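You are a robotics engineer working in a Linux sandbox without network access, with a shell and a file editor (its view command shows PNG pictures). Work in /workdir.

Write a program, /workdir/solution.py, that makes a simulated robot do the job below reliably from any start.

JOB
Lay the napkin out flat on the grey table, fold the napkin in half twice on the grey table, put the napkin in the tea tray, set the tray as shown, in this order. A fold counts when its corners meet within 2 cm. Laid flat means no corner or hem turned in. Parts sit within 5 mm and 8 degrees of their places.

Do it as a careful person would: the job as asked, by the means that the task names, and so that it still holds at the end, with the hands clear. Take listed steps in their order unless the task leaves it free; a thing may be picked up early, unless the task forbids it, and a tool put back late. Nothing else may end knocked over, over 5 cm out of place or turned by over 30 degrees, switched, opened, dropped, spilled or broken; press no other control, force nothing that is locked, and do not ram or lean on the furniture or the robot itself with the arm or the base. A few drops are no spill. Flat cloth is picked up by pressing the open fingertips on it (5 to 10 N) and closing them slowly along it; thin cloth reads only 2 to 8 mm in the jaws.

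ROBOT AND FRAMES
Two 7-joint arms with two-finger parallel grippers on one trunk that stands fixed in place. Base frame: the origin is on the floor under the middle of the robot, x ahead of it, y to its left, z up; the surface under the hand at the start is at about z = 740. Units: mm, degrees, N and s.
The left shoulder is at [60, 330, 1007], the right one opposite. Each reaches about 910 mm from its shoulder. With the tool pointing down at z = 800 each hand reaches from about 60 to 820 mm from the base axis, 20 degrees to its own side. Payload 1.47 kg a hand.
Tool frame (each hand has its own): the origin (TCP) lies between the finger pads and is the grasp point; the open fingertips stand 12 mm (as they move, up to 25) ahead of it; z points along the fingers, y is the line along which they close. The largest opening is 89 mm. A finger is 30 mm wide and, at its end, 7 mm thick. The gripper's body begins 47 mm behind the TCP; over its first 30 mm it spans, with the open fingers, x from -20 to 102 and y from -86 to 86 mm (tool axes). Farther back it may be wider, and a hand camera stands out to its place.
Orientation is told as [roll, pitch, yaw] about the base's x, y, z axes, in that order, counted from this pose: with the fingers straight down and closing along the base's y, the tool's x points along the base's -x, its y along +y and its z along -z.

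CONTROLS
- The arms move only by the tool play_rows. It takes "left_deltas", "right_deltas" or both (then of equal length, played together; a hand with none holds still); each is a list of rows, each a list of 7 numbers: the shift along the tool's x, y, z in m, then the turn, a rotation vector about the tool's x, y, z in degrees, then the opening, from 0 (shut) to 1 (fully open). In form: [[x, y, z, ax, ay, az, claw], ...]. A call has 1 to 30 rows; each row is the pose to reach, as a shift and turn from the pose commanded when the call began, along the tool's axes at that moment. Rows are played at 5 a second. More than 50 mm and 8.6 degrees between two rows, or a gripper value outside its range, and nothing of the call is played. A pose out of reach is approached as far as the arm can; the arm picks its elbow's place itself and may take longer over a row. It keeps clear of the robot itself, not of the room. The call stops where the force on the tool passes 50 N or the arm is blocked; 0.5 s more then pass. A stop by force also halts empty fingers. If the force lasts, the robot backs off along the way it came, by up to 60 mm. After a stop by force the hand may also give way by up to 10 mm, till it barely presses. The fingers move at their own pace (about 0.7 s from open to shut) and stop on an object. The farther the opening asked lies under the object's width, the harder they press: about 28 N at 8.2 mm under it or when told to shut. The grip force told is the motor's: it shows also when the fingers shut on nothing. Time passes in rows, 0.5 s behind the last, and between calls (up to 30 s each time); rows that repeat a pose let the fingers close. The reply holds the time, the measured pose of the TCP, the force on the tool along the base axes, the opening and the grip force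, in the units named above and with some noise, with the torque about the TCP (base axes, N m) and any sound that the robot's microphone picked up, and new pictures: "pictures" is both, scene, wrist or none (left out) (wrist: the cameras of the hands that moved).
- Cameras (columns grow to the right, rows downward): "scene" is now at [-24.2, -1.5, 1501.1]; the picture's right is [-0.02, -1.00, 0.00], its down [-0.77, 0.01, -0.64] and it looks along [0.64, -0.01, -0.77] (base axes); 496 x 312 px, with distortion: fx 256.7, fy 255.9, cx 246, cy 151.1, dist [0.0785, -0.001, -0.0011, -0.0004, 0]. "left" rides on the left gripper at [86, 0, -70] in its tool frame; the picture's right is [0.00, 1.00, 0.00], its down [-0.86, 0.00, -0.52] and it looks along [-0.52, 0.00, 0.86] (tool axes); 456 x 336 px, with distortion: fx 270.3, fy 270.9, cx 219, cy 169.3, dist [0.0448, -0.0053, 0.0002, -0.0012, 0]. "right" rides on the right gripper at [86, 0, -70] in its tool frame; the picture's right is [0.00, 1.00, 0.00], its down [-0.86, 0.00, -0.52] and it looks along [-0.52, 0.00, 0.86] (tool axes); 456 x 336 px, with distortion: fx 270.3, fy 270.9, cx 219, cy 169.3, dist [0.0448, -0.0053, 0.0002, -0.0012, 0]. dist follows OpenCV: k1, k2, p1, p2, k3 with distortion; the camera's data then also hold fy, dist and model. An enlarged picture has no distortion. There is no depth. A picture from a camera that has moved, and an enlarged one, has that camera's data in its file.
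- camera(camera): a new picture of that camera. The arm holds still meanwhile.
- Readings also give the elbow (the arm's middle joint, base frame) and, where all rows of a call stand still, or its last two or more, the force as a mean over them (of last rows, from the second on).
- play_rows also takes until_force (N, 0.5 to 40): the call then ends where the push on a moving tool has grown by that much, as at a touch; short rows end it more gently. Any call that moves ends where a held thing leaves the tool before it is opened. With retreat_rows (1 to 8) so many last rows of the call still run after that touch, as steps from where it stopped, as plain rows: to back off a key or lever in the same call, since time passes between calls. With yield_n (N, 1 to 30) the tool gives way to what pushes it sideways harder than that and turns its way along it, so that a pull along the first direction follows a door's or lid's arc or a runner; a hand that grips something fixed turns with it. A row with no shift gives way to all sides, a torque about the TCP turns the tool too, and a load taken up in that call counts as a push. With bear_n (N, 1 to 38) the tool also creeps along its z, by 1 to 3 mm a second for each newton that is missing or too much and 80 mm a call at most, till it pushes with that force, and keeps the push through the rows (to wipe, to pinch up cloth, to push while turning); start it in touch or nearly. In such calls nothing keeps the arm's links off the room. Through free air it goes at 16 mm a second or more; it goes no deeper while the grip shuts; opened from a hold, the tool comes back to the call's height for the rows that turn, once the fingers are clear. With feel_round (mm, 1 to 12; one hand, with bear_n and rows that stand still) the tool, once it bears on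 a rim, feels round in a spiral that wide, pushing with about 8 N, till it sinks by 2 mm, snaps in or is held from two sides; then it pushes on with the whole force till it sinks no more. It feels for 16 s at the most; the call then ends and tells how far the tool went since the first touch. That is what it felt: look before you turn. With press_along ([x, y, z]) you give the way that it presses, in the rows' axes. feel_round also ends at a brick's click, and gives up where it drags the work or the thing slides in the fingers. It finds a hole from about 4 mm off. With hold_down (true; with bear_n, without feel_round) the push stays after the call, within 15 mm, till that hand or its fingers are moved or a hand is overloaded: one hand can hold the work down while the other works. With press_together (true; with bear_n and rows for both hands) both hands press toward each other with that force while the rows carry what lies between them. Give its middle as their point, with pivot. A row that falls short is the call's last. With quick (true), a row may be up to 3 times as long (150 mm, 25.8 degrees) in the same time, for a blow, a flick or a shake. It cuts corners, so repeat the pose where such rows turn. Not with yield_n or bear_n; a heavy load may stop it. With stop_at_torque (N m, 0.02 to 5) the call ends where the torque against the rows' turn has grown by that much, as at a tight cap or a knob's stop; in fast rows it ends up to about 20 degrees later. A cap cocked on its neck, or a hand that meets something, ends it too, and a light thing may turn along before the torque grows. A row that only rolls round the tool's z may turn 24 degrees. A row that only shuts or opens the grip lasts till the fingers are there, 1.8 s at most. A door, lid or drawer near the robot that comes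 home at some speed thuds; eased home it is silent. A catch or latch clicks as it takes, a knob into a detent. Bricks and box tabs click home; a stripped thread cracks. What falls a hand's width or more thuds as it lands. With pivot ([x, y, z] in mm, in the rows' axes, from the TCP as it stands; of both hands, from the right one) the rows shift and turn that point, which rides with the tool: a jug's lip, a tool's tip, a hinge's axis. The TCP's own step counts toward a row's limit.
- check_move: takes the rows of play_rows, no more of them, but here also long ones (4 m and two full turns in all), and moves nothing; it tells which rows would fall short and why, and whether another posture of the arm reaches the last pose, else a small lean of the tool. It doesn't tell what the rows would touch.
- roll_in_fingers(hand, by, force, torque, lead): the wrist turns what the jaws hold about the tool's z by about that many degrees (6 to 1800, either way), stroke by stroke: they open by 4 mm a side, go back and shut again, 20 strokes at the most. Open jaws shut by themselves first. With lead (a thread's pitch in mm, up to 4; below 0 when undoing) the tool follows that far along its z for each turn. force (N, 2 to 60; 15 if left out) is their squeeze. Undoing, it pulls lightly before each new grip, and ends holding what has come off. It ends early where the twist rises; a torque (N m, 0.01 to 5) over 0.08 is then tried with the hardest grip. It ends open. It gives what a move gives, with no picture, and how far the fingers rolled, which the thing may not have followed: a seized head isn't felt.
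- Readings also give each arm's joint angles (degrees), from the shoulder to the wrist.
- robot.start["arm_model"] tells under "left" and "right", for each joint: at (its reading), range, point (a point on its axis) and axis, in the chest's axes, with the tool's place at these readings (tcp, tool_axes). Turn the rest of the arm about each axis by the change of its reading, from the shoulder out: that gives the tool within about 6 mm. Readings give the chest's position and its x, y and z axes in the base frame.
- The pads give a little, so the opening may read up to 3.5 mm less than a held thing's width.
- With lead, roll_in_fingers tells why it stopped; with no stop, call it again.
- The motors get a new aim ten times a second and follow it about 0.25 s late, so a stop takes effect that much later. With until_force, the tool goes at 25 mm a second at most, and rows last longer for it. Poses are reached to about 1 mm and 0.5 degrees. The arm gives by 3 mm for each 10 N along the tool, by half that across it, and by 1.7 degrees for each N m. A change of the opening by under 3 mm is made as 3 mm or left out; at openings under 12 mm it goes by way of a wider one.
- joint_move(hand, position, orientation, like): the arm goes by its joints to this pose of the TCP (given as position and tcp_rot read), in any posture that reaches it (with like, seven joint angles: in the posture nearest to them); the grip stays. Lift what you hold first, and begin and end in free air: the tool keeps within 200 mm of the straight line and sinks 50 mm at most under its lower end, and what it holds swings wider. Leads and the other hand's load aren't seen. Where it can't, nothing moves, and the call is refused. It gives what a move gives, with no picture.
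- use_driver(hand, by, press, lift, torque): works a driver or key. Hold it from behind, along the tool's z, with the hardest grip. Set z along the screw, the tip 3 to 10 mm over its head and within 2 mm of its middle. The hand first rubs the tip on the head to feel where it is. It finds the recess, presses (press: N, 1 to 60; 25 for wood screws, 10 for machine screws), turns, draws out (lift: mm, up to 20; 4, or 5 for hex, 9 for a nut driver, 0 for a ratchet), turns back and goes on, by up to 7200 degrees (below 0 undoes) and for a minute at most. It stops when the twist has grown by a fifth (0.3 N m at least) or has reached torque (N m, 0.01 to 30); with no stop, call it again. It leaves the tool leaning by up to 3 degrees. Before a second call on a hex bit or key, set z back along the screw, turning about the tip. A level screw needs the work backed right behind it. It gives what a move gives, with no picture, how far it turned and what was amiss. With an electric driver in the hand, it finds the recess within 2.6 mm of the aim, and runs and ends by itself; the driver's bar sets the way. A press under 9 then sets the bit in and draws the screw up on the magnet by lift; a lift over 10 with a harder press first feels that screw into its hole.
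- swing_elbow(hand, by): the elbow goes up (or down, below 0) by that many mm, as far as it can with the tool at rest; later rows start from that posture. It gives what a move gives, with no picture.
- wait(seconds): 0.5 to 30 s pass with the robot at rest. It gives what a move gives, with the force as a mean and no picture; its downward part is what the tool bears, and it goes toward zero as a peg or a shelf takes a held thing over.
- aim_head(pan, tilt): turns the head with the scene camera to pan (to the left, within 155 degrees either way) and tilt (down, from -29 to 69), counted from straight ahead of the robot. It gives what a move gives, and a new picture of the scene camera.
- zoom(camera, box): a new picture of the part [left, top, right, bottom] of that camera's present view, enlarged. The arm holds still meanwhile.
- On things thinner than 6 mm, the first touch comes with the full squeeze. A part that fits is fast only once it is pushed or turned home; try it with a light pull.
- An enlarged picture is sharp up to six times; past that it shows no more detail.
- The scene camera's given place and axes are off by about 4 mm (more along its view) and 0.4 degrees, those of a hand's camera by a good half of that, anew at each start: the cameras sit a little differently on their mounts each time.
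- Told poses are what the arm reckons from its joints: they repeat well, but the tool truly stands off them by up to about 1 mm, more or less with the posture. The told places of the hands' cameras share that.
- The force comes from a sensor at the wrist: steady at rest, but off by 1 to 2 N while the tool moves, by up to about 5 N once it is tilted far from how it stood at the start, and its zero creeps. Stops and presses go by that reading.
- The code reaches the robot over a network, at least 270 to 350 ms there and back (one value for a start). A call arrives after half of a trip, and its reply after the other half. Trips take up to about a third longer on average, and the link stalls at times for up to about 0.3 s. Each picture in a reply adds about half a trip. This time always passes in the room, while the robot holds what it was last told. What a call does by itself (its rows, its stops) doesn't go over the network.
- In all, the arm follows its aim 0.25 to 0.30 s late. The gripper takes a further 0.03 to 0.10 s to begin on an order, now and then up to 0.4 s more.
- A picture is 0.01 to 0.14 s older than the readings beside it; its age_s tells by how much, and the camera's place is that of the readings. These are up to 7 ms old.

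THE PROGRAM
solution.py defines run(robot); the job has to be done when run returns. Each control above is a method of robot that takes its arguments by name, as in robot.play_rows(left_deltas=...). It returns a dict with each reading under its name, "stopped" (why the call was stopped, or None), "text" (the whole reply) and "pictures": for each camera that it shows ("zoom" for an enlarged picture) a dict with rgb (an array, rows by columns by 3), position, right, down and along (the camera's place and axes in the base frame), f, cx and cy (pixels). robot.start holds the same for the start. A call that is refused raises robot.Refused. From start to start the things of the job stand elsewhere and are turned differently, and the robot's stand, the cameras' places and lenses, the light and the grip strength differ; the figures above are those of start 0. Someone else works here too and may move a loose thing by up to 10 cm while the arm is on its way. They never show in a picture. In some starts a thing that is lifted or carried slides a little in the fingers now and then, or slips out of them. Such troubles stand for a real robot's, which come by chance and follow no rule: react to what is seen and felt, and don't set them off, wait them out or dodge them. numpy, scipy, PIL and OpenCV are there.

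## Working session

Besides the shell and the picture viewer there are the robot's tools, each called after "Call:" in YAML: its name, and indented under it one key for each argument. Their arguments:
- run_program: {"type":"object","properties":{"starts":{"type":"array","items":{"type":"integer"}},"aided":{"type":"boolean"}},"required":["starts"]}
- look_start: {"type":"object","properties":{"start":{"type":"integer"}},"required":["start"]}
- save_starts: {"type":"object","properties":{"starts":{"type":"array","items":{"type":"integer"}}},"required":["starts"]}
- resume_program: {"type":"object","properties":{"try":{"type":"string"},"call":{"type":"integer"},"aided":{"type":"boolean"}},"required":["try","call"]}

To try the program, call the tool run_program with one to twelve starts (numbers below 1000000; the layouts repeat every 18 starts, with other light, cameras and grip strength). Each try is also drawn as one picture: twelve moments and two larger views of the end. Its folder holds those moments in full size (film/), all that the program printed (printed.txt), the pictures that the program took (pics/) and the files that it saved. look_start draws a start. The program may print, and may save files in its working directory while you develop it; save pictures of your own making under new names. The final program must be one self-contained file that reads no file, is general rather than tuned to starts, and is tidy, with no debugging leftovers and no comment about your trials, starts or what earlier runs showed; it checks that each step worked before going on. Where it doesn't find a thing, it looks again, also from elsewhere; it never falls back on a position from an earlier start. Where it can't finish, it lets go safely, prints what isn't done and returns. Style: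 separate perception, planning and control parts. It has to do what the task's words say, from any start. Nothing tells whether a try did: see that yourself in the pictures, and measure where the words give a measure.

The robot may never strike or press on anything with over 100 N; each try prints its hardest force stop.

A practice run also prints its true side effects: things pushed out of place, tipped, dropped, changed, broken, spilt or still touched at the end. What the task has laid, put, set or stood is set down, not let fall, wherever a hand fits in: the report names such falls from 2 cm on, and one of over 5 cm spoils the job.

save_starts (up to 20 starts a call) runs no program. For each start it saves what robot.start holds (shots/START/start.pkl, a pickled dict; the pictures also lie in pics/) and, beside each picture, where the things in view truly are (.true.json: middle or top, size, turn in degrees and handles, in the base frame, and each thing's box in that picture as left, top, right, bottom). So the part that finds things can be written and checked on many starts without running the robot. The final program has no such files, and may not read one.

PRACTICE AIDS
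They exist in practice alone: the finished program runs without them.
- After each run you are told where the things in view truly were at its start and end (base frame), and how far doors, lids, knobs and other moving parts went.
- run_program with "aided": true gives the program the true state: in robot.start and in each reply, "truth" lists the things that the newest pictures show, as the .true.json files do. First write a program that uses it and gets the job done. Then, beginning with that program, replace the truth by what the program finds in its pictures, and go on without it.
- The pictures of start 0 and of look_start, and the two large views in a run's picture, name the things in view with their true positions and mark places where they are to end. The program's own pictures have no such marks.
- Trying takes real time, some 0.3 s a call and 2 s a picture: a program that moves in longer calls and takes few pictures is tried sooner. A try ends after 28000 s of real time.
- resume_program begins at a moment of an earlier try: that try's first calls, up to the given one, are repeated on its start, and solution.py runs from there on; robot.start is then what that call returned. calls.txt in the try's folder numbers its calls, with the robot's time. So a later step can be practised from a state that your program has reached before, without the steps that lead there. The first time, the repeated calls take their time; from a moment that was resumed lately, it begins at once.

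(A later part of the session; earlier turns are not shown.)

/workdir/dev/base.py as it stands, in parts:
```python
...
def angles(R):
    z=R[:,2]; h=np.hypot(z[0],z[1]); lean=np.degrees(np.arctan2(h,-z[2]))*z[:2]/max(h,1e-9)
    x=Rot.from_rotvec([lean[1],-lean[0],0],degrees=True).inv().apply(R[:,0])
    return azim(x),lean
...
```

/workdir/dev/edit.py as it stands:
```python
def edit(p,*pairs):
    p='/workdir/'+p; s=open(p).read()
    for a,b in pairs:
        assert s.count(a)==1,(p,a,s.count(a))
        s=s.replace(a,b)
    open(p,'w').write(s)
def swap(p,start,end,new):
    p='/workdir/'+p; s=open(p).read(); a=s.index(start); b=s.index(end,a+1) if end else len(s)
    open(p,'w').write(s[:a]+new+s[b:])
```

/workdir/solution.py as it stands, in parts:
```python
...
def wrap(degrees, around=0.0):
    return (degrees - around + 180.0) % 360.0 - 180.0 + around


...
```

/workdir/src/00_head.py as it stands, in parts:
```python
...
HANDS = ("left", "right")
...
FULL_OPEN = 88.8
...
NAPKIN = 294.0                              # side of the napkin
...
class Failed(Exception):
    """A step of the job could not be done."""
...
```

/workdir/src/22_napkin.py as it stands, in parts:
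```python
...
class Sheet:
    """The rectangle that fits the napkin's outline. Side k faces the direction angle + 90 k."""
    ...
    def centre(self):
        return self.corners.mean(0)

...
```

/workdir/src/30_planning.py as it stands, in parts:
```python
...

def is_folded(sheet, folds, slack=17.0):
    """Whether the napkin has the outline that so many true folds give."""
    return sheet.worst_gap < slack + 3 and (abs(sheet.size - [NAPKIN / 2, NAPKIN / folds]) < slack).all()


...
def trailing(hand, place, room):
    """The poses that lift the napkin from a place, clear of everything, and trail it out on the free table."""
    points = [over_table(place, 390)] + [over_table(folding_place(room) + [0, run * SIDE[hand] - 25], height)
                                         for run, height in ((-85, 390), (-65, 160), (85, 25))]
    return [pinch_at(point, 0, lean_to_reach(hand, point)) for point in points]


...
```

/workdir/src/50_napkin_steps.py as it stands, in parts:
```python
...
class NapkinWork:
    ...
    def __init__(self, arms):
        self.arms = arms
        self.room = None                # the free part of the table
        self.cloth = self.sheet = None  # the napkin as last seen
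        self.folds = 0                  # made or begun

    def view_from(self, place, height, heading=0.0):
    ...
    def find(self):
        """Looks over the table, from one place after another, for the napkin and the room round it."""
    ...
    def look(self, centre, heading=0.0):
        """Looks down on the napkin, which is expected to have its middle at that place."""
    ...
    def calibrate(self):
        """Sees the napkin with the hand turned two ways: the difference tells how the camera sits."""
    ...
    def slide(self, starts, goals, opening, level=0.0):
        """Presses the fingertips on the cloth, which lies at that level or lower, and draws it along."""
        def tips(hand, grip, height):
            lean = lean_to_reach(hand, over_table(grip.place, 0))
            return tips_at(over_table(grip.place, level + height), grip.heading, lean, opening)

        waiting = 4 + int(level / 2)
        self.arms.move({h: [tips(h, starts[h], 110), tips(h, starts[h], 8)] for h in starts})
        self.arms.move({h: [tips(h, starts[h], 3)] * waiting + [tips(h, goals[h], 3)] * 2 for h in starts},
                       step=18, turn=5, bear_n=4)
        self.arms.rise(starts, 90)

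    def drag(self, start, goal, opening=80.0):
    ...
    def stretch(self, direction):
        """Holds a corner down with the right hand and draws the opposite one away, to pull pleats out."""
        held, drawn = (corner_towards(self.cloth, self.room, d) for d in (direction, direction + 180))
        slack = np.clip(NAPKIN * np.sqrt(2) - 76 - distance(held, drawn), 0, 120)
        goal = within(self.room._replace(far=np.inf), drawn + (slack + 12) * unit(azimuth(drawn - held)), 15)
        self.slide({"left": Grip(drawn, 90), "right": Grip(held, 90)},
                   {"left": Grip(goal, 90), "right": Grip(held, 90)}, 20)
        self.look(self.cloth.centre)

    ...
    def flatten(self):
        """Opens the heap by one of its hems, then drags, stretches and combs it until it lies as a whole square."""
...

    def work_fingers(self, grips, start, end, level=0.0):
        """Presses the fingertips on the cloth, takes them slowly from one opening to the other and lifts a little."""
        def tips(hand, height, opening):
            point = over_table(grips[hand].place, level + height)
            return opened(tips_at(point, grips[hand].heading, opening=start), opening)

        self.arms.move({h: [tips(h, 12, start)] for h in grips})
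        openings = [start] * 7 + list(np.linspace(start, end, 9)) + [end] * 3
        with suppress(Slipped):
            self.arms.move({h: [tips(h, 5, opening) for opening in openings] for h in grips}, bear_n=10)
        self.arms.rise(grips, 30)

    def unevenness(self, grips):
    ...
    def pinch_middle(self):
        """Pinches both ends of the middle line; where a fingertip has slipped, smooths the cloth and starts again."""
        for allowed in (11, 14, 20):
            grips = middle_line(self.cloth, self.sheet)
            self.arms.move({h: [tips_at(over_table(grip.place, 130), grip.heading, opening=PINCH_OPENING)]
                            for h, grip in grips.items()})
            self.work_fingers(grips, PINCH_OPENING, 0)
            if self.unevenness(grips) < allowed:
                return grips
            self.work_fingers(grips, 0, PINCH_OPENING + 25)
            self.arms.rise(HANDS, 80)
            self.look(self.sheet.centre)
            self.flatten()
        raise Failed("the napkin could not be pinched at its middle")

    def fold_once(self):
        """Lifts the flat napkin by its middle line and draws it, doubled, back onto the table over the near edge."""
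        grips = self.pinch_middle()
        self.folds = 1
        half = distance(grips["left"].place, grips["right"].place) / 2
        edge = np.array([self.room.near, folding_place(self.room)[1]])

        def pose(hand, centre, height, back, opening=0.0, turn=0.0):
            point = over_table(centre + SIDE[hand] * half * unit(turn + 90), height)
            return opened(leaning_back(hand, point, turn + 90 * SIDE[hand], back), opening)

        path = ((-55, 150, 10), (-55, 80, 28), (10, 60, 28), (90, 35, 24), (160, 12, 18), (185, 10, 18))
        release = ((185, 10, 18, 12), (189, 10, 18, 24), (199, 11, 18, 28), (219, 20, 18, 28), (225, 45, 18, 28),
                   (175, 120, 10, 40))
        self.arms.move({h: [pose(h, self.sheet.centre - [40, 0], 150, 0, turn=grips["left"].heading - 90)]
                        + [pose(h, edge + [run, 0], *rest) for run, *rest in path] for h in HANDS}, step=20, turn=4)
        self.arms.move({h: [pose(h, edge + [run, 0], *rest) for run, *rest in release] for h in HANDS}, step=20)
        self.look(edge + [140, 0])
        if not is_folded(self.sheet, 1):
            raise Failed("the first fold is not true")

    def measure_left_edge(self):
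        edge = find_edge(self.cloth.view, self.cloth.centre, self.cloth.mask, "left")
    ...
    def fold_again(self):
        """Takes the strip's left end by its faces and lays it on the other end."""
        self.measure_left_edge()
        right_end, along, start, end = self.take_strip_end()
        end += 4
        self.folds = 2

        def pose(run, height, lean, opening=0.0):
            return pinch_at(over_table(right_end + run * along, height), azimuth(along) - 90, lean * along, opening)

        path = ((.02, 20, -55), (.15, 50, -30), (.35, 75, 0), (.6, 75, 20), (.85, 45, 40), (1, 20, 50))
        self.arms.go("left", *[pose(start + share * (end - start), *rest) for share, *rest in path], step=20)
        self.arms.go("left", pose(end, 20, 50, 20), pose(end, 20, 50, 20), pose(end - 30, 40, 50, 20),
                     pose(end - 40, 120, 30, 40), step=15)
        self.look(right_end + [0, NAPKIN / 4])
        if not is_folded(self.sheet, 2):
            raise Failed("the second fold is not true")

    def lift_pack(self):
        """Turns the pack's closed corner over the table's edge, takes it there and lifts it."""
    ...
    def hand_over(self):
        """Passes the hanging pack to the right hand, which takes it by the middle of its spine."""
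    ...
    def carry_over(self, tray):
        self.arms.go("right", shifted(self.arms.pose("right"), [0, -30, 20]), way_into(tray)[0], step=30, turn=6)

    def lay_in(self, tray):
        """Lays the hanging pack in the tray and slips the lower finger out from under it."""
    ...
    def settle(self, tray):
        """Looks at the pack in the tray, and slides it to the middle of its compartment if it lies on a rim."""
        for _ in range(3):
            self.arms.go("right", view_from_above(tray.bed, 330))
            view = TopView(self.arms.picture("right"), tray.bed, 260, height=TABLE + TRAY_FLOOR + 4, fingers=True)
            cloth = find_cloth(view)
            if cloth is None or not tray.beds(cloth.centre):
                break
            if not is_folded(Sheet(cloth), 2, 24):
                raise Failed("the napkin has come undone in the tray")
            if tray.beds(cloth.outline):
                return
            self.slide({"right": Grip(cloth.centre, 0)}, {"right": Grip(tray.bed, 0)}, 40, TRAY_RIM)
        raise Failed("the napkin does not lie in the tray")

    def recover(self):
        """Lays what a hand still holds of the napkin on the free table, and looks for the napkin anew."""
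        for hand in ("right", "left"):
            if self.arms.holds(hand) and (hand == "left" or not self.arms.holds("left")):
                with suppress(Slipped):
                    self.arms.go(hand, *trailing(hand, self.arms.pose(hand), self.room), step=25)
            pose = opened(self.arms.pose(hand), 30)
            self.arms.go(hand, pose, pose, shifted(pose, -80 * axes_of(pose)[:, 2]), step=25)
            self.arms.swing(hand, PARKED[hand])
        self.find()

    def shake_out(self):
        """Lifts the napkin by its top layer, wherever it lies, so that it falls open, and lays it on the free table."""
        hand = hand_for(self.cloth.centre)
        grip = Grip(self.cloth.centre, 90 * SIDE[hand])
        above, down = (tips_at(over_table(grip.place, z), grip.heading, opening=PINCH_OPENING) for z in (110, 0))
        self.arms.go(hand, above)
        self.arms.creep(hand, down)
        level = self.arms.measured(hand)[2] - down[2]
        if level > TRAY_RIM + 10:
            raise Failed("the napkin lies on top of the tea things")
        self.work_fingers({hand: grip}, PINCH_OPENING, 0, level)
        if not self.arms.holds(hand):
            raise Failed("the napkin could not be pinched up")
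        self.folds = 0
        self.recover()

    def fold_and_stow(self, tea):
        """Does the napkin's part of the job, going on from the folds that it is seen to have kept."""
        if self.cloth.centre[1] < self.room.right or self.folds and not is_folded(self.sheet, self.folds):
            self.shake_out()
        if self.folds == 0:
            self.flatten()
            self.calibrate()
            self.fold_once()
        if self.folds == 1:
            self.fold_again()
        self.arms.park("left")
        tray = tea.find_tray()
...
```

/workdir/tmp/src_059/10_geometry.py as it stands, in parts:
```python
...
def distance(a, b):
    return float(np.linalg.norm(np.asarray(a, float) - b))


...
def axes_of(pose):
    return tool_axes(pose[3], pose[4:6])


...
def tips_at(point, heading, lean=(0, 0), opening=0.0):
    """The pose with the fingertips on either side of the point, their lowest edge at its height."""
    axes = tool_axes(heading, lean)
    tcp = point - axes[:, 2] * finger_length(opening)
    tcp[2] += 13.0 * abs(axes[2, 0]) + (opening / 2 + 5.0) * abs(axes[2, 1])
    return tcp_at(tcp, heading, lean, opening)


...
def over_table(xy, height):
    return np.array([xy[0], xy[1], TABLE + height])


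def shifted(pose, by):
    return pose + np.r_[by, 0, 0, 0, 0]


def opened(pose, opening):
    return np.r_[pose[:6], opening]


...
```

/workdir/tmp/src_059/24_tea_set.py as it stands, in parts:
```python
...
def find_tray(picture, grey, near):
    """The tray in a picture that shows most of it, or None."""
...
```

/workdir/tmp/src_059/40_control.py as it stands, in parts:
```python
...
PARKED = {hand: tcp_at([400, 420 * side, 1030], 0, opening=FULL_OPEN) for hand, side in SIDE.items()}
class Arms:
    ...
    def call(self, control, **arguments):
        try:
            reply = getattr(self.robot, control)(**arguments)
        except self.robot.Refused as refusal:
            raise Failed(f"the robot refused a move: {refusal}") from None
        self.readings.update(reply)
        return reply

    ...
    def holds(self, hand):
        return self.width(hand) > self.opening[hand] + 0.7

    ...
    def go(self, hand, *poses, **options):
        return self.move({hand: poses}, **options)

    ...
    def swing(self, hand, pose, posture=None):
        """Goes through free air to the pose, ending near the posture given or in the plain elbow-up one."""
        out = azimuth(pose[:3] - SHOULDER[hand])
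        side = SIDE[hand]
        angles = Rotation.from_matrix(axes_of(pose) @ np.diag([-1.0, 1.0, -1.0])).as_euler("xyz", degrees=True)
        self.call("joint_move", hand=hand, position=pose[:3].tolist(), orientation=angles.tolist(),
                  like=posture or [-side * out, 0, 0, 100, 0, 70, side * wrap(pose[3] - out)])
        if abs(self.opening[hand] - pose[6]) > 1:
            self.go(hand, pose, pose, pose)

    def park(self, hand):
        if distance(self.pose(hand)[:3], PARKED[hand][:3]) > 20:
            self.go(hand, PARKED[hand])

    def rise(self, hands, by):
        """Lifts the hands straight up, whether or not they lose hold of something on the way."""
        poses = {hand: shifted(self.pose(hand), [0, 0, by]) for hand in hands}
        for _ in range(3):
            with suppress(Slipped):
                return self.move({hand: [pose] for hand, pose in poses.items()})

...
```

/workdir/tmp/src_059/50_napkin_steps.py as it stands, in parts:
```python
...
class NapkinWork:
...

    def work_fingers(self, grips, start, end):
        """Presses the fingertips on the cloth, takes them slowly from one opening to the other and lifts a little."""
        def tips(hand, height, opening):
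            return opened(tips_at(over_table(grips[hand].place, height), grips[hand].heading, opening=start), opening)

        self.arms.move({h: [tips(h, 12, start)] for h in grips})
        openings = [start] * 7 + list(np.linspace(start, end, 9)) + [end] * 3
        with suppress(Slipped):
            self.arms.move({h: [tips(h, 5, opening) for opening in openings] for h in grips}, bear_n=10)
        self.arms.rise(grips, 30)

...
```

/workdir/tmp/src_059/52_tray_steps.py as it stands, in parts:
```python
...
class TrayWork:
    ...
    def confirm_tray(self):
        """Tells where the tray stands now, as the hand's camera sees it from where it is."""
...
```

View /workdir/tmp/a.png

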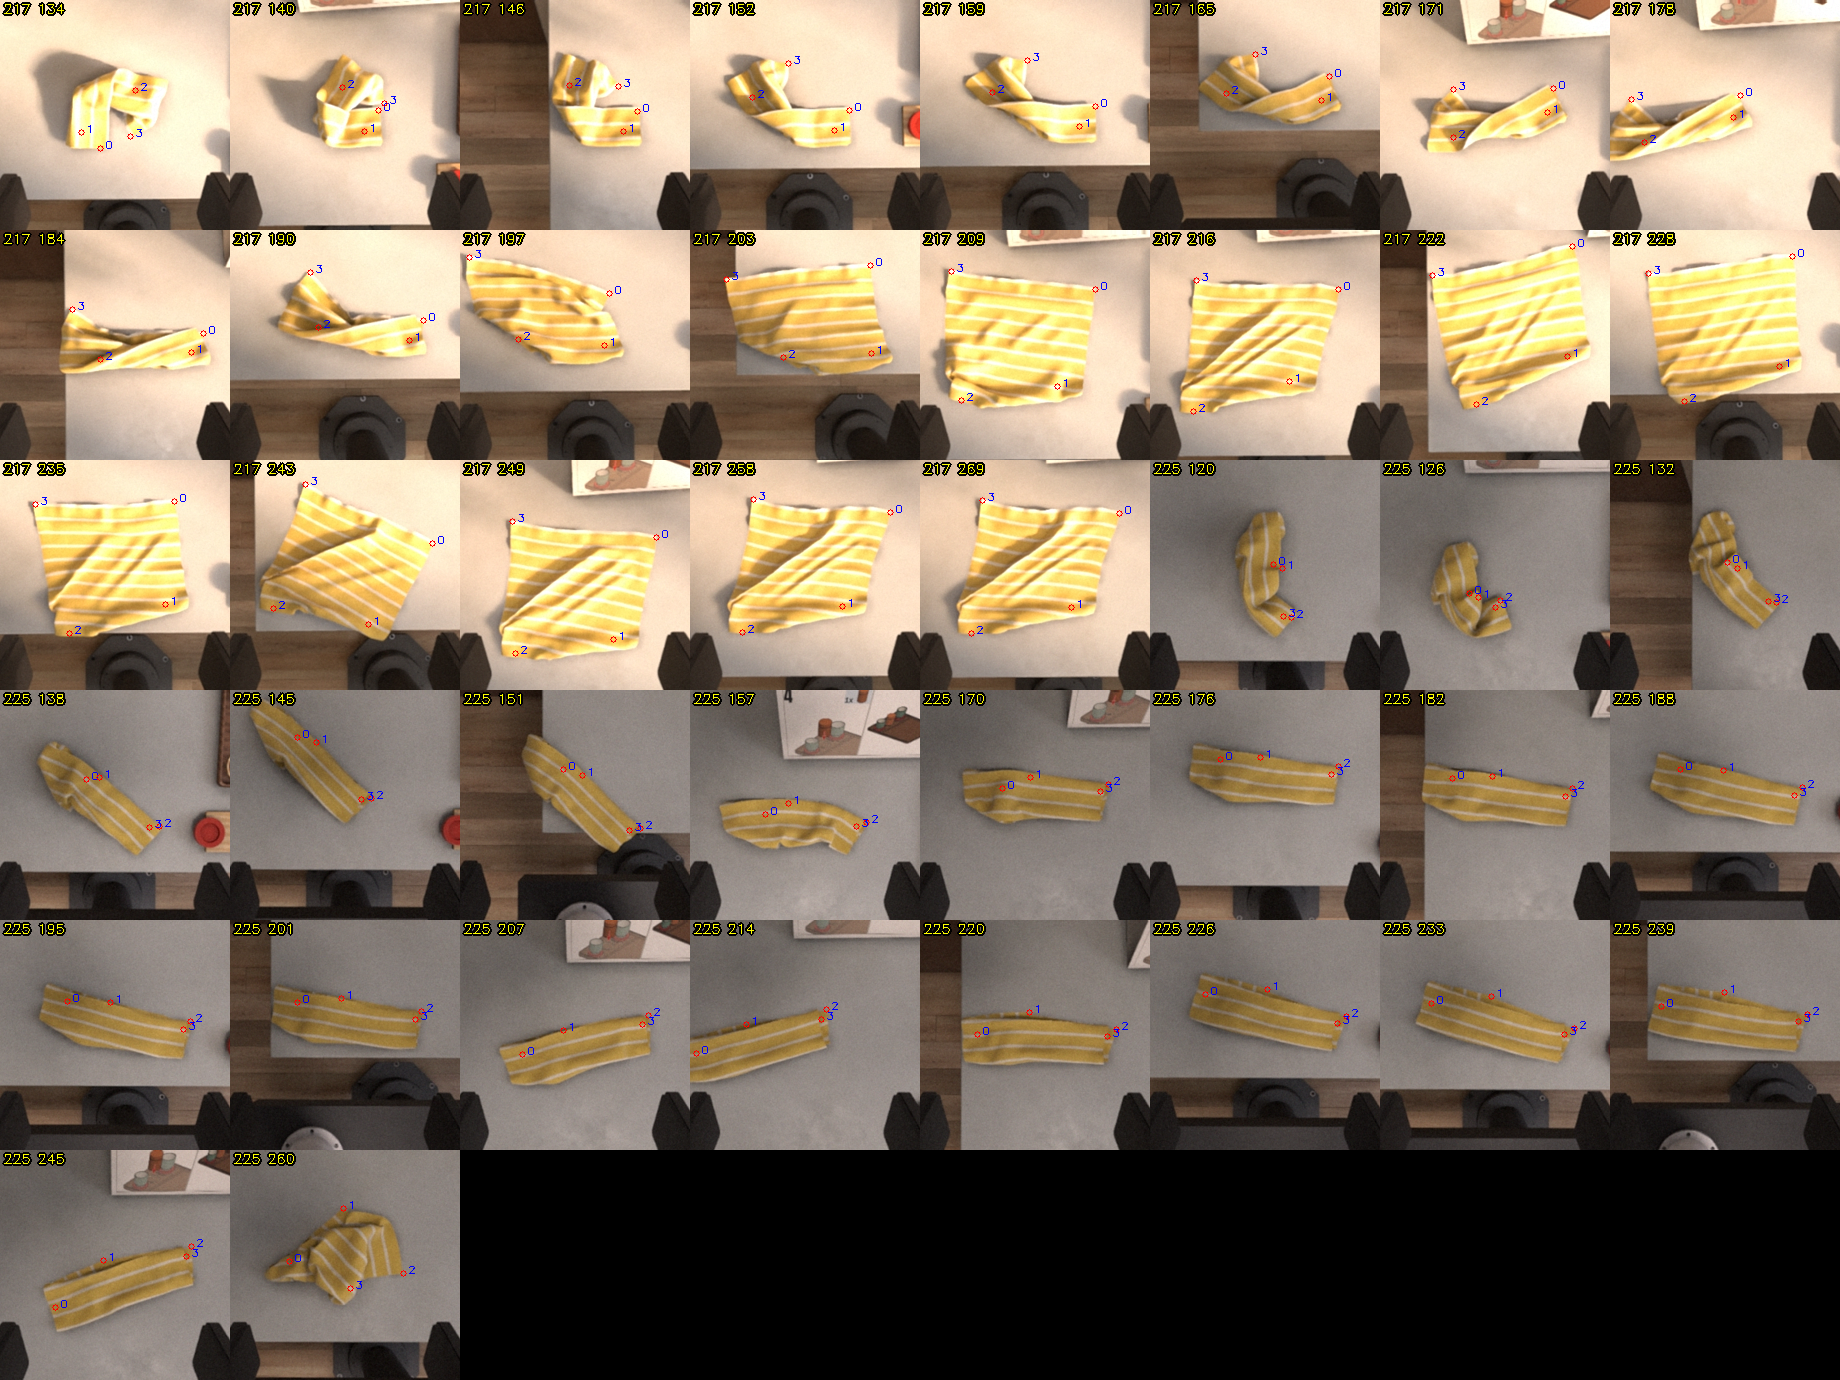

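```bash
cd /workdir && cat > tmp/ed.py <<'E'
exec(open('/workdir/dev/edit.py').read())
p='src/30_planning.py'
edit(p,('''def is_folded(sheet, folds, slack=17.0):
    """Whether the napkin has the outline that so many true folds give."""
    return sheet.worst_gap < slack + 3 and (abs(sheet.size - [NAPKIN / 2, NAPKIN / folds]) < slack).all()
''','''def is_folded(sheet, folds):
    """Whether the napkin has the outline that so many true folds give."""
    return sheet.worst_gap < 26 and (abs(sheet.size - [NAPKIN / 2, NAPKIN / folds]) < 25).all()
'''))
p='src/50_napkin_steps.py'
edit(p,('is_folded(Sheet(cloth), 2, 24)','is_folded(Sheet(cloth), 2)'),
('''    def work_fingers(self, grips, start, end, level=0.0):''','''    def work_fingers(self, grips, start, end):'''),
('''            point = over_table(grips[hand].place, level + height)
            return opened(tips_at(point, grips[hand].heading, opening=start), opening)
''','''            return opened(tips_at(over_table(grips[hand].place, height), grips[hand].heading, opening=start), opening)
'''),
('''        self.arms.rise(starts, 90)
''','''        self.arms.rise(starts, 90, max(opening, 60))
'''),
('''        self.arms.rise(grips, 30)
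''','''        self.arms.rise(grips, 30, end)
'''),
('''            self.arms.rise(HANDS, 80)
''','''            self.arms.rise(HANDS, 80, FULL_OPEN)
'''),
('''        slack = np.clip(NAPKIN * np.sqrt(2) - 76''','''        if distance(held, drawn) < 190:
            return
        slack = np.clip(NAPKIN * np.sqrt(2) - 76'''))
swap(p,'    def recover(self):',None,'''    def recover(self):
        """Lays what a hand still holds of the napkin on the free table, and looks for the napkin anew."""
        for hand in sorted(HANDS[::-1], key=self.arms.holds):
            if [h for h in HANDS if self.arms.holds(h)] == [hand]:
                with suppress(Slipped):
                    self.arms.go(hand, *trailing(hand, self.arms.pose(hand), self.room), step=25)
            pose = opened(self.arms.pose(hand), 30)
            self.arms.go(hand, pose, pose, shifted(pose, -80 * axes_of(pose)[:, 2]), step=25)
            self.arms.swing(hand, PARKED[hand])
        self.find()

    def fold(self):
        """Lays the napkin flat and folds it twice, going on from the folds that it is seen to have kept."""
        if not self.folds or not is_folded(self.sheet, self.folds):
            self.folds = 0
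            self.flatten()
            self.calibrate()
            self.fold_once()
        if self.folds == 1:
            self.fold_again()

    def stow(self, tea):
        self.arms.park("left")
        tray = tea.find_tray()
        self.look(self.sheet.centre)
        self.lift_pack()
        self.hand_over()
        self.carry_over(tray)
        self.lay_in(tea.confirm_tray())

    def fold_and_stow(self, tea):
        """Does the napkin's part of the job. Once the napkin has left the free table it is not dragged back."""
        if self.cloth.centre[1] > self.room.right:
            self.fold()
            self.stow(tea)
        self.arms.park("left")
        self.settle(tea.tray or tea.find_tray())
''')
edit(p,('''        grips = self.pinch_middle()
        self.folds = 1
''','''        grips = self.pinch_middle()
'''),('''            raise Failed("the first fold is not true")
''','''            raise Failed("the first fold is not true")
        self.folds = 1
'''),('''        end += 4
        self.folds = 2
''','''        end += 4
'''),('''            raise Failed("the second fold is not true")
''','''            raise Failed("the second fold is not true")
        self.folds = 2
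'''),('''        self.folds = 0                  # made or begun
''','''        self.folds = 0
'''))
edit('src/40_control.py',('''    def rise(self, hands, by):
        """Lifts the hands straight up, whether or not they lose hold of something on the way."""
        poses = {hand: shifted(self.pose(hand), [0, 0, by]) for hand in hands}
''','''    def rise(self, hands, by, opening):
        """Lifts the hands straight up, whether or not they lose hold of something on the way."""
        poses = {hand: opened(shifted(self.pose(hand), [0, 0, by]), opening) for hand in hands}
'''))
E
python3 tmp/ed.py && grep -n "rise(" src/*.py; grep -n "no way" runs/059_start213/printed.txt; grep -n -i -B2 -A2 "refus" runs/059_start213/calls.txt | head; ls runs/059_start213/pics/*.png | wc -l; ls runs/059_start213
```

```text
src/40_control.py:110:    def rise(self, hands, by, opening):
src/50_napkin_steps.py:72:        self.arms.rise(starts, 90, max(opening, 60))
src/50_napkin_steps.py:135:        self.arms.rise(grips, 30, end)
src/50_napkin_steps.py:154:            self.arms.rise(HANDS, 80, FULL_OPEN)
1:Trying again: the robot refused a move: it found no way there; nothing moved.
73
calls.txt
film
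film.png
pics
printed.txt
solution.py
```

```bash
cd /workdir && awk '{print $4}' runs/059_start213/calls.txt | cut -c1 | tr -d '\n' | fold -w 100; echo; grep -v -E "play_rows$|camera$|joint_move$" runs/059_start213/calls.txt; ls runs/059_start213/pics/*.png | sed 's#.*/##; s/.png//; s/_left/L/; s/_right/R/' | tr '\n' ' '
```

```text
jjcjcpppjpcpppjpcpppjpcppppjpcpppjpcjcpppjpcpppjpcpppjpcpppjpcjcpppjpcpppjpcpppjpcjcppppjpcjcjcjcppp
pccppppjpcpppjpcjpppppjpcpjcpjcpppjpcjpppppjpppppcpppppcpjcpcpcjcpcpcppppcpppppcjcpcpcppppcpppppcjcp
cpcppppcpppppcjcpcpcppppcpppppcppppcpppppcjcpcpcpcppppcpppppcpcjcpcjcpcjcpcpcjj
000L 000R 000_scene 004L 006L 015L 023L 031L 040L 049L 051L 059L 067L 074L 082L 084L 091L 098L 106L 108L 117L 119L 122L 124L 130L 131R 139L 146L 156L 160R 163L 170L 185R 192R 196R 198R 200R 203R 205R 207R 213R 219R 221R 223R 225R 231R 237R 240R 242R 244R 249R 256R 258R 260R 262R 268R 274R 279R 286R 288R 290R 292R 294R 300R 306R 308R 310R 312R 314R 317R 319R 321R 323R 
```

```bash
cd /workdir && cat > tmp/ed.py <<'E'
exec(open('/workdir/dev/edit.py').read())
edit('src/40_control.py',('''        self.call("joint_move", hand=hand, position=pose[:3].tolist(), orientation=angles.tolist(),
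                  like=posture or [-side * out, 0, 0, 100, 0, 70, side * wrap(pose[3] - out)])
''','''        try:
            self.call("joint_move", hand=hand, position=pose[:3].tolist(), orientation=angles.tolist(),
                      like=posture or [-side * out, 0, 0, 100, 0, 70, side * wrap(pose[3] - out)])
        except Failed:
            self.go(hand, pose)
'''),('''        """Goes through free air to the pose, ending near the posture given or in the plain elbow-up one."""''',
'''        """Goes through free air to the pose: by the joints, to end in that posture or elbow up, or else straight."""'''))
E
python3 tmp/ed.py && bash dev/final.sh; cat dev/final.sh; wc -l solution.py; awk 'length>120' solution.py; python3 -m pyflakes solution.py 2>/dev/null
```

```text
1549 solution.py
#!/bin/bash
cd /workdir; cat src/*.py | python3 -c "import sys; sys.stdout.write(sys.stdin.read().rstrip()+'\n')" > solution.py; python3 -m py_compile solution.py; wc -l solution.py; awk 'length>120{print NR": "$0}' solution.py; date
1549 solution.py
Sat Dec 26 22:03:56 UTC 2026
```

Call:
run_program:
  starts: [228,229,230,231,232,233,234,235,236,238,240,242]

```text
start 228: the program ran to its end; ended at 604 s after 278 calls; force stops 0; side effects: none; picture: runs/064_start228/film.png
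truly, at the start (base frame, mm): napkin middle [532.0, 286.0, 757.0], its own corners [[462.0, 284.0, 740.0], [543.0, 385.0, 763.0], [670.0, 322.0, 741.0], [496.0, 222.0, 741.0]], 34% lying open; grey table top [700.0, -135.0, 740.0], turned 90.0 degrees; tea tray top [653.0, -389.0, 745.0], turned -87.0 degrees; tea tray middle [651.0, -339.0, 749.0], turned -87.0 degrees; red saucer middle [459.0, -116.0, 752.0], turned 26.0 degrees; green tea beaker middle [442.0, -318.0, 774.0], turned -90.0 degrees; red saucer middle [442.0, -246.0, 756.0], turned -90.0 degrees; green tea beaker middle [461.0, -404.0, 774.0], turned 64.0 degrees; copper tea caddy middle [471.0, -537.0, 762.0], turned -178.0 degrees; cup board middle [442.0, -310.0, 744.0], turned -90.0 degrees
truly, at the end (base frame, mm): napkin middle [649.0, -374.0, 747.0], its own corners [[719.0, -445.0, 746.0], [720.0, -439.0, 746.0], [724.0, -440.0, 749.0], [722.0, -445.0, 750.0]], 27% lying open; grey table top [700.0, -135.0, 740.0], turned 90.0 degrees; tea tray top [653.0, -389.0, 745.0], turned -87.0 degrees; tea tray middle [651.0, -339.0, 749.0], turned -87.0 degrees; red saucer middle [572.0, -234.0, 752.0], turned -41.0 degrees; green tea beaker middle [718.0, -227.0, 779.0], turned -58.0 degrees; red saucer middle [719.0, -227.0, 752.0], turned 155.0 degrees; green tea beaker middle [573.0, -234.0, 779.0], turned 78.0 degrees; copper tea caddy middle [646.0, -231.0, 775.0], turned -96.0 degrees; cup board middle [439.0, -310.0, 744.0], turned -89.0 degrees
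Trying again: what was held has slipped out.
Done: the napkin lies folded in the tray, and the tray is set.

start 229: the program ran to its end; ended at 642 s after 279 calls; force stops 0; side effects: none; picture: runs/064_start229/film.png
truly, at the start (base frame, mm): napkin middle [653.0, 408.0, 758.0], its own corners [[547.0, 418.0, 741.0], [652.0, 494.0, 745.0], [792.0, 414.0, 741.0], [610.0, 330.0, 741.0]], 35% lying open; grey table top [750.0, -35.0, 740.0], turned 90.0 degrees; tea tray top [678.0, -306.0, 745.0], turned -97.0 degrees; tea tray middle [684.0, -256.0, 749.0], turned -97.0 degrees; red saucer middle [492.0, -70.0, 756.0], turned -90.0 degrees; green tea beaker middle [492.0, -218.0, 774.0], turned -90.0 degrees; red saucer middle [492.0, -146.0, 756.0], turned -90.0 degrees; green tea beaker middle [499.0, -433.0, 765.0], turned -7.0 degrees; copper tea caddy middle [501.0, -327.0, 779.0], turned 18.0 degrees; cup board middle [492.0, -210.0, 744.0], turned -90.0 degrees
truly, at the end (base frame, mm): napkin middle [679.0, -293.0, 747.0], its own corners [[739.0, -374.0, 747.0], [741.0, -365.0, 746.0], [743.0, -367.0, 752.0], [740.0, -372.0, 754.0]], 27% lying open; grey table top [750.0, -35.0, 740.0], turned 90.0 degrees; tea tray top [678.0, -306.0, 745.0], turned -97.0 degrees; tea tray middle [684.0, -256.0, 749.0], turned -97.0 degrees; red saucer middle [626.0, -139.0, 752.0], turned -129.0 degrees; green tea beaker middle [769.0, -157.0, 779.0], turned -133.0 degrees; red saucer middle [769.0, -158.0, 752.0], turned -161.0 degrees; green tea beaker middle [629.0, -150.0, 782.0], turned 12.0 degrees; copper tea caddy middle [596.0, -212.0, 773.0], turned 8.0 degrees; cup board middle [493.0, -210.0, 744.0], turned -90.0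 degrees
truly, parts that move: green mailer left front ear turns from 90 (shut) to 0 (open) degrees: -0 at the start, -0 to -0 on the way, -0 at the end; green mailer front wall turns from 90 (shut) to 0 (open) degrees: -0 at the start, -0 to -0 on the way, -0 at the end
Trying again: what was held has slipped out.
Trying again: a finger met something beside the caddy.
Trying again: a finger met something beside the caddy.
Not done: the tray is not fully set, because a finger met something beside the caddy.

start 230: the program ran to its end; ended at 580 s after 272 calls; force stops 0; side effects: none; picture: runs/064_start230/film.png
truly, at the start (base frame, mm): napkin middle [465.0, 275.0, 757.0], its own corners [[435.0, 300.0, 741.0], [527.0, 342.0, 748.0], [579.0, 199.0, 741.0], [416.0, 203.0, 741.0]], 36% lying open; grey table top [650.0, -185.0, 740.0], turned 90.0 degrees; tea tray top [601.0, -446.0, 745.0], turned -92.0 degrees; tea tray middle [603.0, -396.0, 749.0], turned -92.0 degrees; red saucer middle [402.0, -94.0, 747.0], turned -62.0 degrees; green tea beaker middle [392.0, -368.0, 774.0], turned -90.0 degrees; red saucer middle [392.0, -296.0, 756.0], turned -90.0 degrees; green tea beaker middle [392.0, -436.0, 774.0], turned -90.0 degrees; copper tea caddy middle [393.0, -591.0, 770.0], turned 34.0 degrees; cup board middle [392.0, -360.0, 744.0], turned -90.0 degrees
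truly, at the end (base frame, mm): napkin middle [606.0, -434.0, 747.0], its own corners [[675.0, -506.0, 747.0], [674.0, -502.0, 746.0], [676.0, -502.0, 748.0], [674.0, -507.0, 748.0]], 26% lying open; grey table top [650.0, -185.0, 740.0], turned 90.0 degrees; tea tray top [601.0, -445.0, 745.0], turned -92.0 degrees; tea tray middle [603.0, -395.0, 749.0], turned -92.0 degrees; red saucer middle [534.0, -284.0, 752.0], turned -99.0 degrees; green tea beaker middle [681.0, -289.0, 779.0], turned 176.0 degrees; red saucer middle [681.0, -289.0, 752.0], turned 3.0 degrees; green tea beaker middle [534.0, -283.0, 779.0], turned -75.0 degrees; copper tea caddy middle [605.0, -287.0, 775.0], turned 69.0 degrees; cup board middle [392.0, -360.0, 744.0], turned -90.0 degrees
Trying again: what was held has slipped out.
Done: the napkin lies folded in the tray, and the tray is set.

start 231: the program ran to its end; ended at 604 s after 263 calls; force stops 0; side effects: none; picture: runs/064_start231/film.png
truly, at the start (base frame, mm): napkin middle [566.0, 354.0, 758.0], its own corners [[534.0, 374.0, 741.0], [585.0, 438.0, 748.0], [691.0, 336.0, 741.0], [519.0, 277.0, 741.0]], 33% lying open; grey table top [650.0, -85.0, 740.0], turned 90.0 degrees; tea tray top [597.0, -349.0, 745.0], turned -88.0 degrees; tea tray middle [596.0, -299.0, 749.0], turned -88.0 degrees; red saucer middle [406.0, -66.0, 752.0], turned 90.0 degrees; green tea beaker middle [408.0, -279.0, 774.0], turned -156.0 degrees; red saucer middle [396.0, -193.0, 756.0], turned -91.0 degrees; green tea beaker middle [416.0, -488.0, 765.0], turned 171.0 degrees; copper tea caddy middle [408.0, -416.0, 779.0], turned 85.0 degrees; cup board middle [394.0, -257.0, 744.0], turned -91.0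 degrees; tea tray leaflet middle [853.0, -17.0, 873.0], turned -94.0 degrees
truly, at the end (base frame, mm): napkin middle [594.0, -346.0, 747.0], its own corners [[668.0, -418.0, 746.0], [669.0, -411.0, 746.0], [664.0, -415.0, 753.0], [660.0, -419.0, 746.0]], 27% lying open; grey table top [650.0, -85.0, 740.0], turned 90.0 degrees; tea tray top [597.0, -349.0, 745.0], turned -88.0 degrees; tea tray middle [596.0, -299.0, 749.0], turned -88.0 degrees; red saucer middle [518.0, -194.0, 752.0], turned 11.0 degrees; green tea beaker middle [664.0, -190.0, 779.0], turned -161.0 degrees; red saucer middle [664.0, -189.0, 752.0], turned -141.0 degrees; green tea beaker middle [518.0, -195.0, 779.0], turned -133.0 degrees; copper tea caddy middle [592.0, -192.0, 775.0], turned 102.0 degrees; cup board middle [390.0, -257.0, 744.0], turned -90.0 degrees
Done: the napkin lies folded in the tray, and the tray is set.

start 232: the program ran to its end; ended at 808 s after 366 calls; force stops 0; side effects: none; picture: runs/064_start232/film.png
truly, at the start (base frame, mm): napkin middle [506.0, 260.0, 761.0], its own corners [[472.0, 281.0, 744.0], [554.0, 331.0, 760.0], [616.0, 215.0, 742.0], [450.0, 187.0, 741.0]], 30% lying open; grey table top [650.0, -185.0, 740.0], turned 90.0 degrees; tea tray top [605.0, -416.0, 745.0], turned -85.0 degrees; tea tray middle [601.0, -366.0, 749.0], turned -85.0 degrees; red saucer middle [462.0, -110.0, 747.0], turned 64.0 degrees; green tea beaker middle [392.0, -368.0, 774.0], turned -90.0 degrees; red saucer middle [392.0, -296.0, 756.0], turned -90.0 degrees; green tea beaker middle [392.0, -436.0, 774.0], turned -90.0 degrees; copper tea caddy middle [419.0, -591.0, 762.0], turned -7.0 degrees; cup board middle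 [392.0, -360.0, 744.0], turned -90.0 degrees
truly, at the end (base frame, mm): napkin middle [600.0, -398.0, 748.0], its own corners [[674.0, -465.0, 746.0], [674.0, -459.0, 746.0], [677.0, -463.0, 748.0], [670.0, -468.0, 746.0]], 26% lying open; grey table top [650.0, -185.0, 740.0], turned 90.0 degrees; tea tray top [605.0, -416.0, 745.0], turned -85.0 degrees; tea tray middle [601.0, -366.0, 749.0], turned -85.0 degrees; red saucer middle [664.0, -252.0, 752.0], turned 40.0 degrees; green tea beaker middle [666.0, -252.0, 779.0], turned -170.0 degrees; red saucer middle [521.0, -263.0, 752.0], turned -11.0 degrees; green tea beaker middle [520.0, -263.0, 779.0], turned -70.0 degrees; copper tea caddy middle [592.0, -258.0, 775.0], turned -6.0 degrees; cup board middle [394.0, -360.0, 744.0], turned -91.0 degrees
Trying again: the caddy is not in the fingers.
Trying again: a place is out of reach.
Done: the napkin lies folded in the tray, and the tray is set.

start 233: the program ran to its end; ended at 586 s after 260 calls; force stops 0; side effects: none; picture: runs/064_start233/film.png
truly, at the start (base frame, mm): napkin middle [499.0, 337.0, 754.0], its own corners [[441.0, 355.0, 741.0], [552.0, 410.0, 742.0], [627.0, 275.0, 741.0], [452.0, 267.0, 749.0]], 38% lying open; grey table top [600.0, -135.0, 740.0], turned 90.0 degrees; tea tray top [562.0, -386.0, 745.0], turned -89.0 degrees; tea tray middle [562.0, -336.0, 749.0], turned -89.0 degrees; red saucer middle [348.0, -123.0, 753.0], turned -103.0 degrees; green tea beaker middle [342.0, -318.0, 774.0], turned -90.0 degrees; red saucer middle [342.0, -246.0, 756.0], turned -90.0 degrees; green tea beaker middle [342.0, -386.0, 774.0], turned -90.0 degrees; copper tea caddy middle [367.0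, -539.0, 762.0], turned 5.0 degrees; cup board middle [342.0, -310.0, 744.0], turned -90.0 degrees
truly, at the end (base frame, mm): napkin middle [561.0, -372.0, 747.0], its own corners [[633.0, -444.0, 746.0], [633.0, -429.0, 746.0], [632.0, -441.0, 748.0], [633.0, -444.0, 746.0]], 27% lying open; grey table top [600.0, -135.0, 740.0], turned 90.0 degrees; tea tray top [562.0, -386.0, 745.0], turned -89.0 degrees; tea tray middle [562.0, -336.0, 749.0], turned -89.0 degrees; red saucer middle [488.0, -230.0, 752.0], turned -138.0 degrees; green tea beaker middle [632.0, -229.0, 779.0], turned 9.0 degrees; red saucer middle [633.0, -229.0, 752.0], turned -16.0 degrees; green tea beaker middle [488.0, -231.0, 779.0], turned -77.0 degrees; copper tea caddy middle [561.0, -227.0, 775.0], turned 8.0 degrees; cup board middle [342.0, -310.0, 744.0], turned -90.0 degrees
Trying again: the saucer is not in the fingers.
Done: the napkin lies folded in the tray, and the tray is set.

start 234: the program ran to its end; ended at 304 s after 127 calls; force stops 0; side effects: none; picture: runs/064_start234/film.png
truly, at the start (base frame, mm): napkin middle [649.0, 396.0, 759.0], its own corners [[604.0, 395.0, 742.0], [635.0, 484.0, 752.0], [712.0, 349.0, 785.0], [630.0, 299.0, 741.0]], 28% lying open; grey table top [750.0, -35.0, 740.0], turned 90.0 degrees; tea tray top [669.0, -277.0, 745.0], turned -94.0 degrees; tea tray middle [672.0, -228.0, 749.0], turned -94.0 degrees; red saucer middle [492.0, -37.0, 756.0], turned -118.0 degrees; green tea beaker middle [492.0, -218.0, 774.0], turned -90.0 degrees; red saucer middle [492.0, -146.0, 756.0], turned -90.0 degrees; green tea beaker middle [492.0, -286.0, 774.0], turned -90.0 degrees; copper tea caddy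 middle [492.0, -354.0, 779.0], turned -90.0 degrees; cup board middle [492.0, -210.0, 744.0], turned -90.0 degrees
truly, at the end (base frame, mm): napkin middle [519.0, 493.0, 742.0], its own corners [[522.0, 393.0, 742.0], [520.0, 397.0, 745.0], [521.0, 395.0, 741.0], [524.0, 394.0, 741.0]], 27% lying open; grey table top [750.0, -35.0, 740.0], turned 90.0 degrees; tea tray top [669.0, -277.0, 745.0], turned -94.0 degrees; tea tray middle [672.0, -228.0, 749.0], turned -94.0 degrees; red saucer middle [492.0, -37.0, 756.0], turned -118.0 degrees; green tea beaker middle [492.0, -218.0, 774.0], turned -90.0 degrees; red saucer middle [492.0, -146.0, 756.0], turned -90.0 degrees; green tea beaker middle [492.0, -286.0, 774.0], turned -90.0 degrees; copper tea caddy middle [492.0, -354.0, 779.0], turned -90.0 degrees; cup board middle [492.0, -210.0, 744.0], turned -90.0 degrees
truly, parts that move: green mailer left front ear turns from 90 (shut) to 0 (open) degrees: -0 at the start, -0 to -0 on the way, -0 at the end
Not done: the napkin is not folded and stowed, and the tray is not set, because a place is out of reach.

start 235: the program ran to its end; ended at 610 s after 267 calls; force stops 0; side effects: none; picture: runs/064_start235/film.png
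truly, at the start (base frame, mm): napkin middle [562.0, 254.0, 758.0], its own corners [[488.0, 256.0, 741.0], [553.0, 337.0, 747.0], [694.0, 296.0, 741.0], [535.0, 155.0, 741.0]], 33% lying open; grey table top [700.0, -185.0, 740.0], turned 90.0 degrees; tea tray top [642.0, -423.0, 745.0], turned -92.0 degrees; tea tray middle [644.0, -373.0, 749.0], turned -92.0 degrees; red saucer middle [444.0, -207.0, 756.0], turned -89.0 degrees; green tea beaker middle [446.0, -354.0, 774.0], turned -89.0 degrees; red saucer middle [445.0, -282.0, 756.0], turned -89.0 degrees; green tea beaker middle [447.0, -422.0, 774.0], turned -89.0 degrees; copper tea caddy middle [456.0, -545.0, 774.0], turned 178.0 degrees; cup board middle [446.0, -346.0, 744.0], turned -89.0 degrees; tea tray leaflet middle [892.0, -109.0, 873.0], turned -87.0 degrees
truly, at the end (base frame, mm): napkin middle [647.0, -414.0, 747.0], its own corners [[713.0, -490.0, 746.0], [713.0, -482.0, 746.0], [718.0, -483.0, 748.0], [715.0, -490.0, 747.0]], 27% lying open; grey table top [700.0, -185.0, 740.0], turned 90.0 degrees; tea tray top [642.0, -423.0, 745.0], turned -92.0 degrees; tea tray middle [644.0, -373.0, 749.0], turned -92.0 degrees; red saucer middle [575.0, -262.0, 752.0], turned -108.0 degrees; green tea beaker middle [722.0, -266.0, 779.0], turned -35.0 degrees; red saucer middle [720.0, -266.0, 752.0], turned -148.0 degrees; green tea beaker middle [574.0, -261.0, 779.0], turned -78.0 degrees; copper tea caddy middle [647.0, -264.0, 775.0], turned -108.0 degrees; cup board middle [446.0, -346.0, 744.0], turned -89.0 degrees
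Done: the napkin lies folded in the tray, and the tray is set.

start 236: the program ran to its end; ended at 614 s after 266 calls; force stops 0; side effects: none; picture: runs/064_start236/film.png
truly, at the start (base frame, mm): napkin middle [491.0, 306.0, 759.0], its own corners [[437.0, 329.0, 741.0], [508.0, 400.0, 746.0], [609.0, 294.0, 745.0], [447.0, 232.0, 743.0]], 34% lying open; grey table top [650.0, -185.0, 740.0], turned 90.0 degrees; tea tray top [599.0, -429.0, 745.0], turned -93.0 degrees; tea tray middle [602.0, -379.0, 749.0], turned -93.0 degrees; red saucer middle [407.0, -182.0, 755.0], turned -28.0 degrees; green tea beaker middle [392.0, -368.0, 774.0], turned -90.0 degrees; red saucer middle [392.0, -296.0, 756.0], turned -90.0 degrees; green tea beaker middle [401.0, -592.0, 765.0], turned -126.0 degrees; copper tea caddy middle [392.0, -504.0, 779.0], turned -90.0 degrees; cup board middle [392.0, -360.0, 744.0], turned -90.0 degrees; tea tray leaflet middle [844.0, -131.0, 873.0], turned -89.0 degrees
truly, at the end (base frame, mm): napkin middle [597.0, -416.0, 747.0], its own corners [[662.0, -492.0, 749.0], [662.0, -487.0, 746.0], [667.0, -487.0, 753.0], [664.0, -491.0, 752.0]], 26% lying open; grey table top [650.0, -185.0, 740.0], turned 90.0 degrees; tea tray top [599.0, -428.0, 745.0], turned -93.0 degrees; tea tray middle [601.0, -378.0, 749.0], turned -93.0 degrees; red saucer middle [535.0, -265.0, 752.0], turned -97.0 degrees; green tea beaker middle [679.0, -272.0, 779.0], turned -85.0 degrees; red saucer middle [679.0, -274.0, 752.0], turned -158.0 degrees; green tea beaker middle [535.0, -265.0, 779.0], turned -92.0 degrees; copper tea caddy middle [606.0, -270.0, 775.0], turned -67.0 degrees; cup board middle [388.0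, -360.0, 744.0], turned -89.0 degrees
Done: the napkin lies folded in the tray, and the tray is set.

start 238: the program ran to its end; ended at 633 s after 268 calls; force stops 0; side effects: none; picture: runs/064_start238/film.png
truly, at the start (base frame, mm): napkin middle [588.0, 355.0, 759.0], its own corners [[508.0, 356.0, 741.0], [582.0, 435.0, 751.0], [721.0, 398.0, 741.0], [540.0, 274.0, 742.0]], 32% lying open; grey table top [700.0, -85.0, 740.0], turned 90.0 degrees; tea tray top [625.0, -358.0, 745.0], turned -88.0 degrees; tea tray middle [624.0, -308.0, 749.0], turned -88.0 degrees; red saucer middle [458.0, -86.0, 756.0], turned -73.0 degrees; green tea beaker middle [442.0, -268.0, 774.0], turned -90.0 degrees; red saucer middle [442.0, -196.0, 756.0], turned -90.0 degrees; green tea beaker middle [442.0, -336.0, 774.0], turned -90.0 degrees; copper tea caddy middle [442.0, -404.0, 779.0], turned -90.0 degrees; cup board middle [442.0, -260.0, 744.0], turned -90.0 degrees
truly, at the end (base frame, mm): napkin middle [627.0, -346.0, 747.0], its own corners [[699.0, -416.0, 746.0], [699.0, -409.0, 746.0], [700.0, -411.0, 748.0], [698.0, -416.0, 747.0]], 27% lying open; grey table top [700.0, -85.0, 740.0], turned 90.0 degrees; tea tray top [625.0, -358.0, 745.0], turned -88.0 degrees; tea tray middle [624.0, -308.0, 749.0], turned -88.0 degrees; red saucer middle [546.0, -202.0, 752.0], turned -134.0 degrees; green tea beaker middle [696.0, -198.0, 779.0], turned -154.0 degrees; red saucer middle [694.0, -198.0, 752.0], turned -157.0 degrees; green tea beaker middle [546.0, -203.0, 779.0], turned -26.0 degrees; copper tea caddy middle [621.0, -200.0, 775.0], turned -77.0 degrees; cup board middle [439.0, -260.0, 744.0], turned -89.0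 degrees
Done: the napkin lies folded in the tray, and the tray is set.

start 240: the program ran to its end; ended at 580 s after 262 calls; force stops 0; side effects: none; picture: runs/064_start240/film.png
truly, at the start (base frame, mm): napkin middle [536.0, 261.0, 757.0], its own corners [[479.0, 323.0, 750.0], [558.0, 343.0, 752.0], [664.0, 244.0, 741.0], [463.0, 182.0, 741.0]], 34% lying open; grey table top [650.0, -185.0, 740.0], turned 90.0 degrees; tea tray top [582.0, -463.0, 745.0], turned -85.0 degrees; tea tray middle [578.0, -413.0, 749.0], turned -85.0 degrees; red saucer middle [392.0, -220.0, 756.0], turned -90.0 degrees; green tea beaker middle [392.0, -368.0, 774.0], turned -90.0 degrees; red saucer middle [392.0, -296.0, 756.0], turned -90.0 degrees; green tea beaker middle [392.0, -436.0, 774.0], turned -90.0 degrees; copper tea caddy middle [395.0, -589.0, 770.0], turned 39.0 degrees; cup board middle [392.0, -360.0, 744.0], turned -90.0 degrees; tea tray leaflet middle [826.0, -101.0, 873.0], turned -92.0 degrees
truly, at the end (base frame, mm): napkin middle [579.0, -449.0, 747.0], its own corners [[656.0, -514.0, 747.0], [656.0, -505.0, 746.0], [654.0, -511.0, 749.0], [657.0, -517.0, 748.0]], 27% lying open; grey table top [650.0, -185.0, 740.0], turned 90.0 degrees; tea tray top [582.0, -463.0, 745.0], turned -85.0 degrees; tea tray middle [578.0, -413.0, 749.0], turned -85.0 degrees; red saucer middle [495.0, -313.0, 752.0], turned -173.0 degrees; green tea beaker middle [640.0, -300.0, 779.0], turned -8.0 degrees; red saucer middle [641.0, -300.0, 752.0], turned -151.0 degrees; green tea beaker middle [494.0, -312.0, 779.0], turned -67.0 degrees; copper tea caddy middle [568.0, -305.0, 775.0], turned 80.0 degrees; cup board middle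 [392.0, -360.0, 744.0], turned -90.0 degrees
Trying again: the caddy is not where it was seen.
Done: the napkin lies folded in the tray, and the tray is set.

start 242: the program ran to its end; ended at 654 s after 288 calls; force stops 0; side effects: none; picture: runs/064_start242/film.png
truly, at the start (base frame, mm): napkin middle [606.0, 389.0, 758.0], its own corners [[557.0, 414.0, 741.0], [623.0, 482.0, 755.0], [736.0, 383.0, 741.0], [553.0, 331.0, 741.0]], 33% lying open; grey table top [800.0, -85.0, 740.0], turned 90.0 degrees; tea tray top [740.0, -330.0, 745.0], turned -95.0 degrees; tea tray middle [744.0, -280.0, 749.0], turned -95.0 degrees; red saucer middle [606.0, -27.0, 747.0], turned 66.0 degrees; green tea beaker middle [542.0, -281.0, 774.0], turned -89.0 degrees; red saucer middle [542.0, -209.0, 756.0], turned -89.0 degrees; green tea beaker middle [543.0, -349.0, 774.0], turned -89.0 degrees; copper tea caddy middle [557.0, -503.0, 762.0], turned -177.0 degrees; cup board middle [542.0, -273.0, 744.0], turned -89.0 degrees
truly, at the end (base frame, mm): napkin middle [746.0, -322.0, 747.0], its own corners [[819.0, -390.0, 746.0], [821.0, -381.0, 746.0], [821.0, -384.0, 752.0], [820.0, -389.0, 746.0]], 27% lying open; grey table top [800.0, -85.0, 740.0], turned 90.0 degrees; tea tray top [740.0, -330.0, 745.0], turned -95.0 degrees; tea tray middle [744.0, -280.0, 749.0], turned -95.0 degrees; green tea beaker middle [825.0, -180.0, 779.0], turned -160.0 degrees; red saucer middle [680.0, -166.0, 752.0], turned -159.0 degrees; green tea beaker middle [681.0, -167.0, 779.0], turned -92.0 degrees; copper tea caddy middle [753.0, -172.0, 775.0], turned -140.0 degrees; cup board middle [542.0, -273.0, 744.0], turned -89.0 degrees
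truly, parts that move: green mailer left front ear turns from 90 (shut) to 0 (open) degrees: -0 at the start, -0 to -0 on the way, -0 at the end
Done: the napkin lies folded in the tray, and the tray is set.
```

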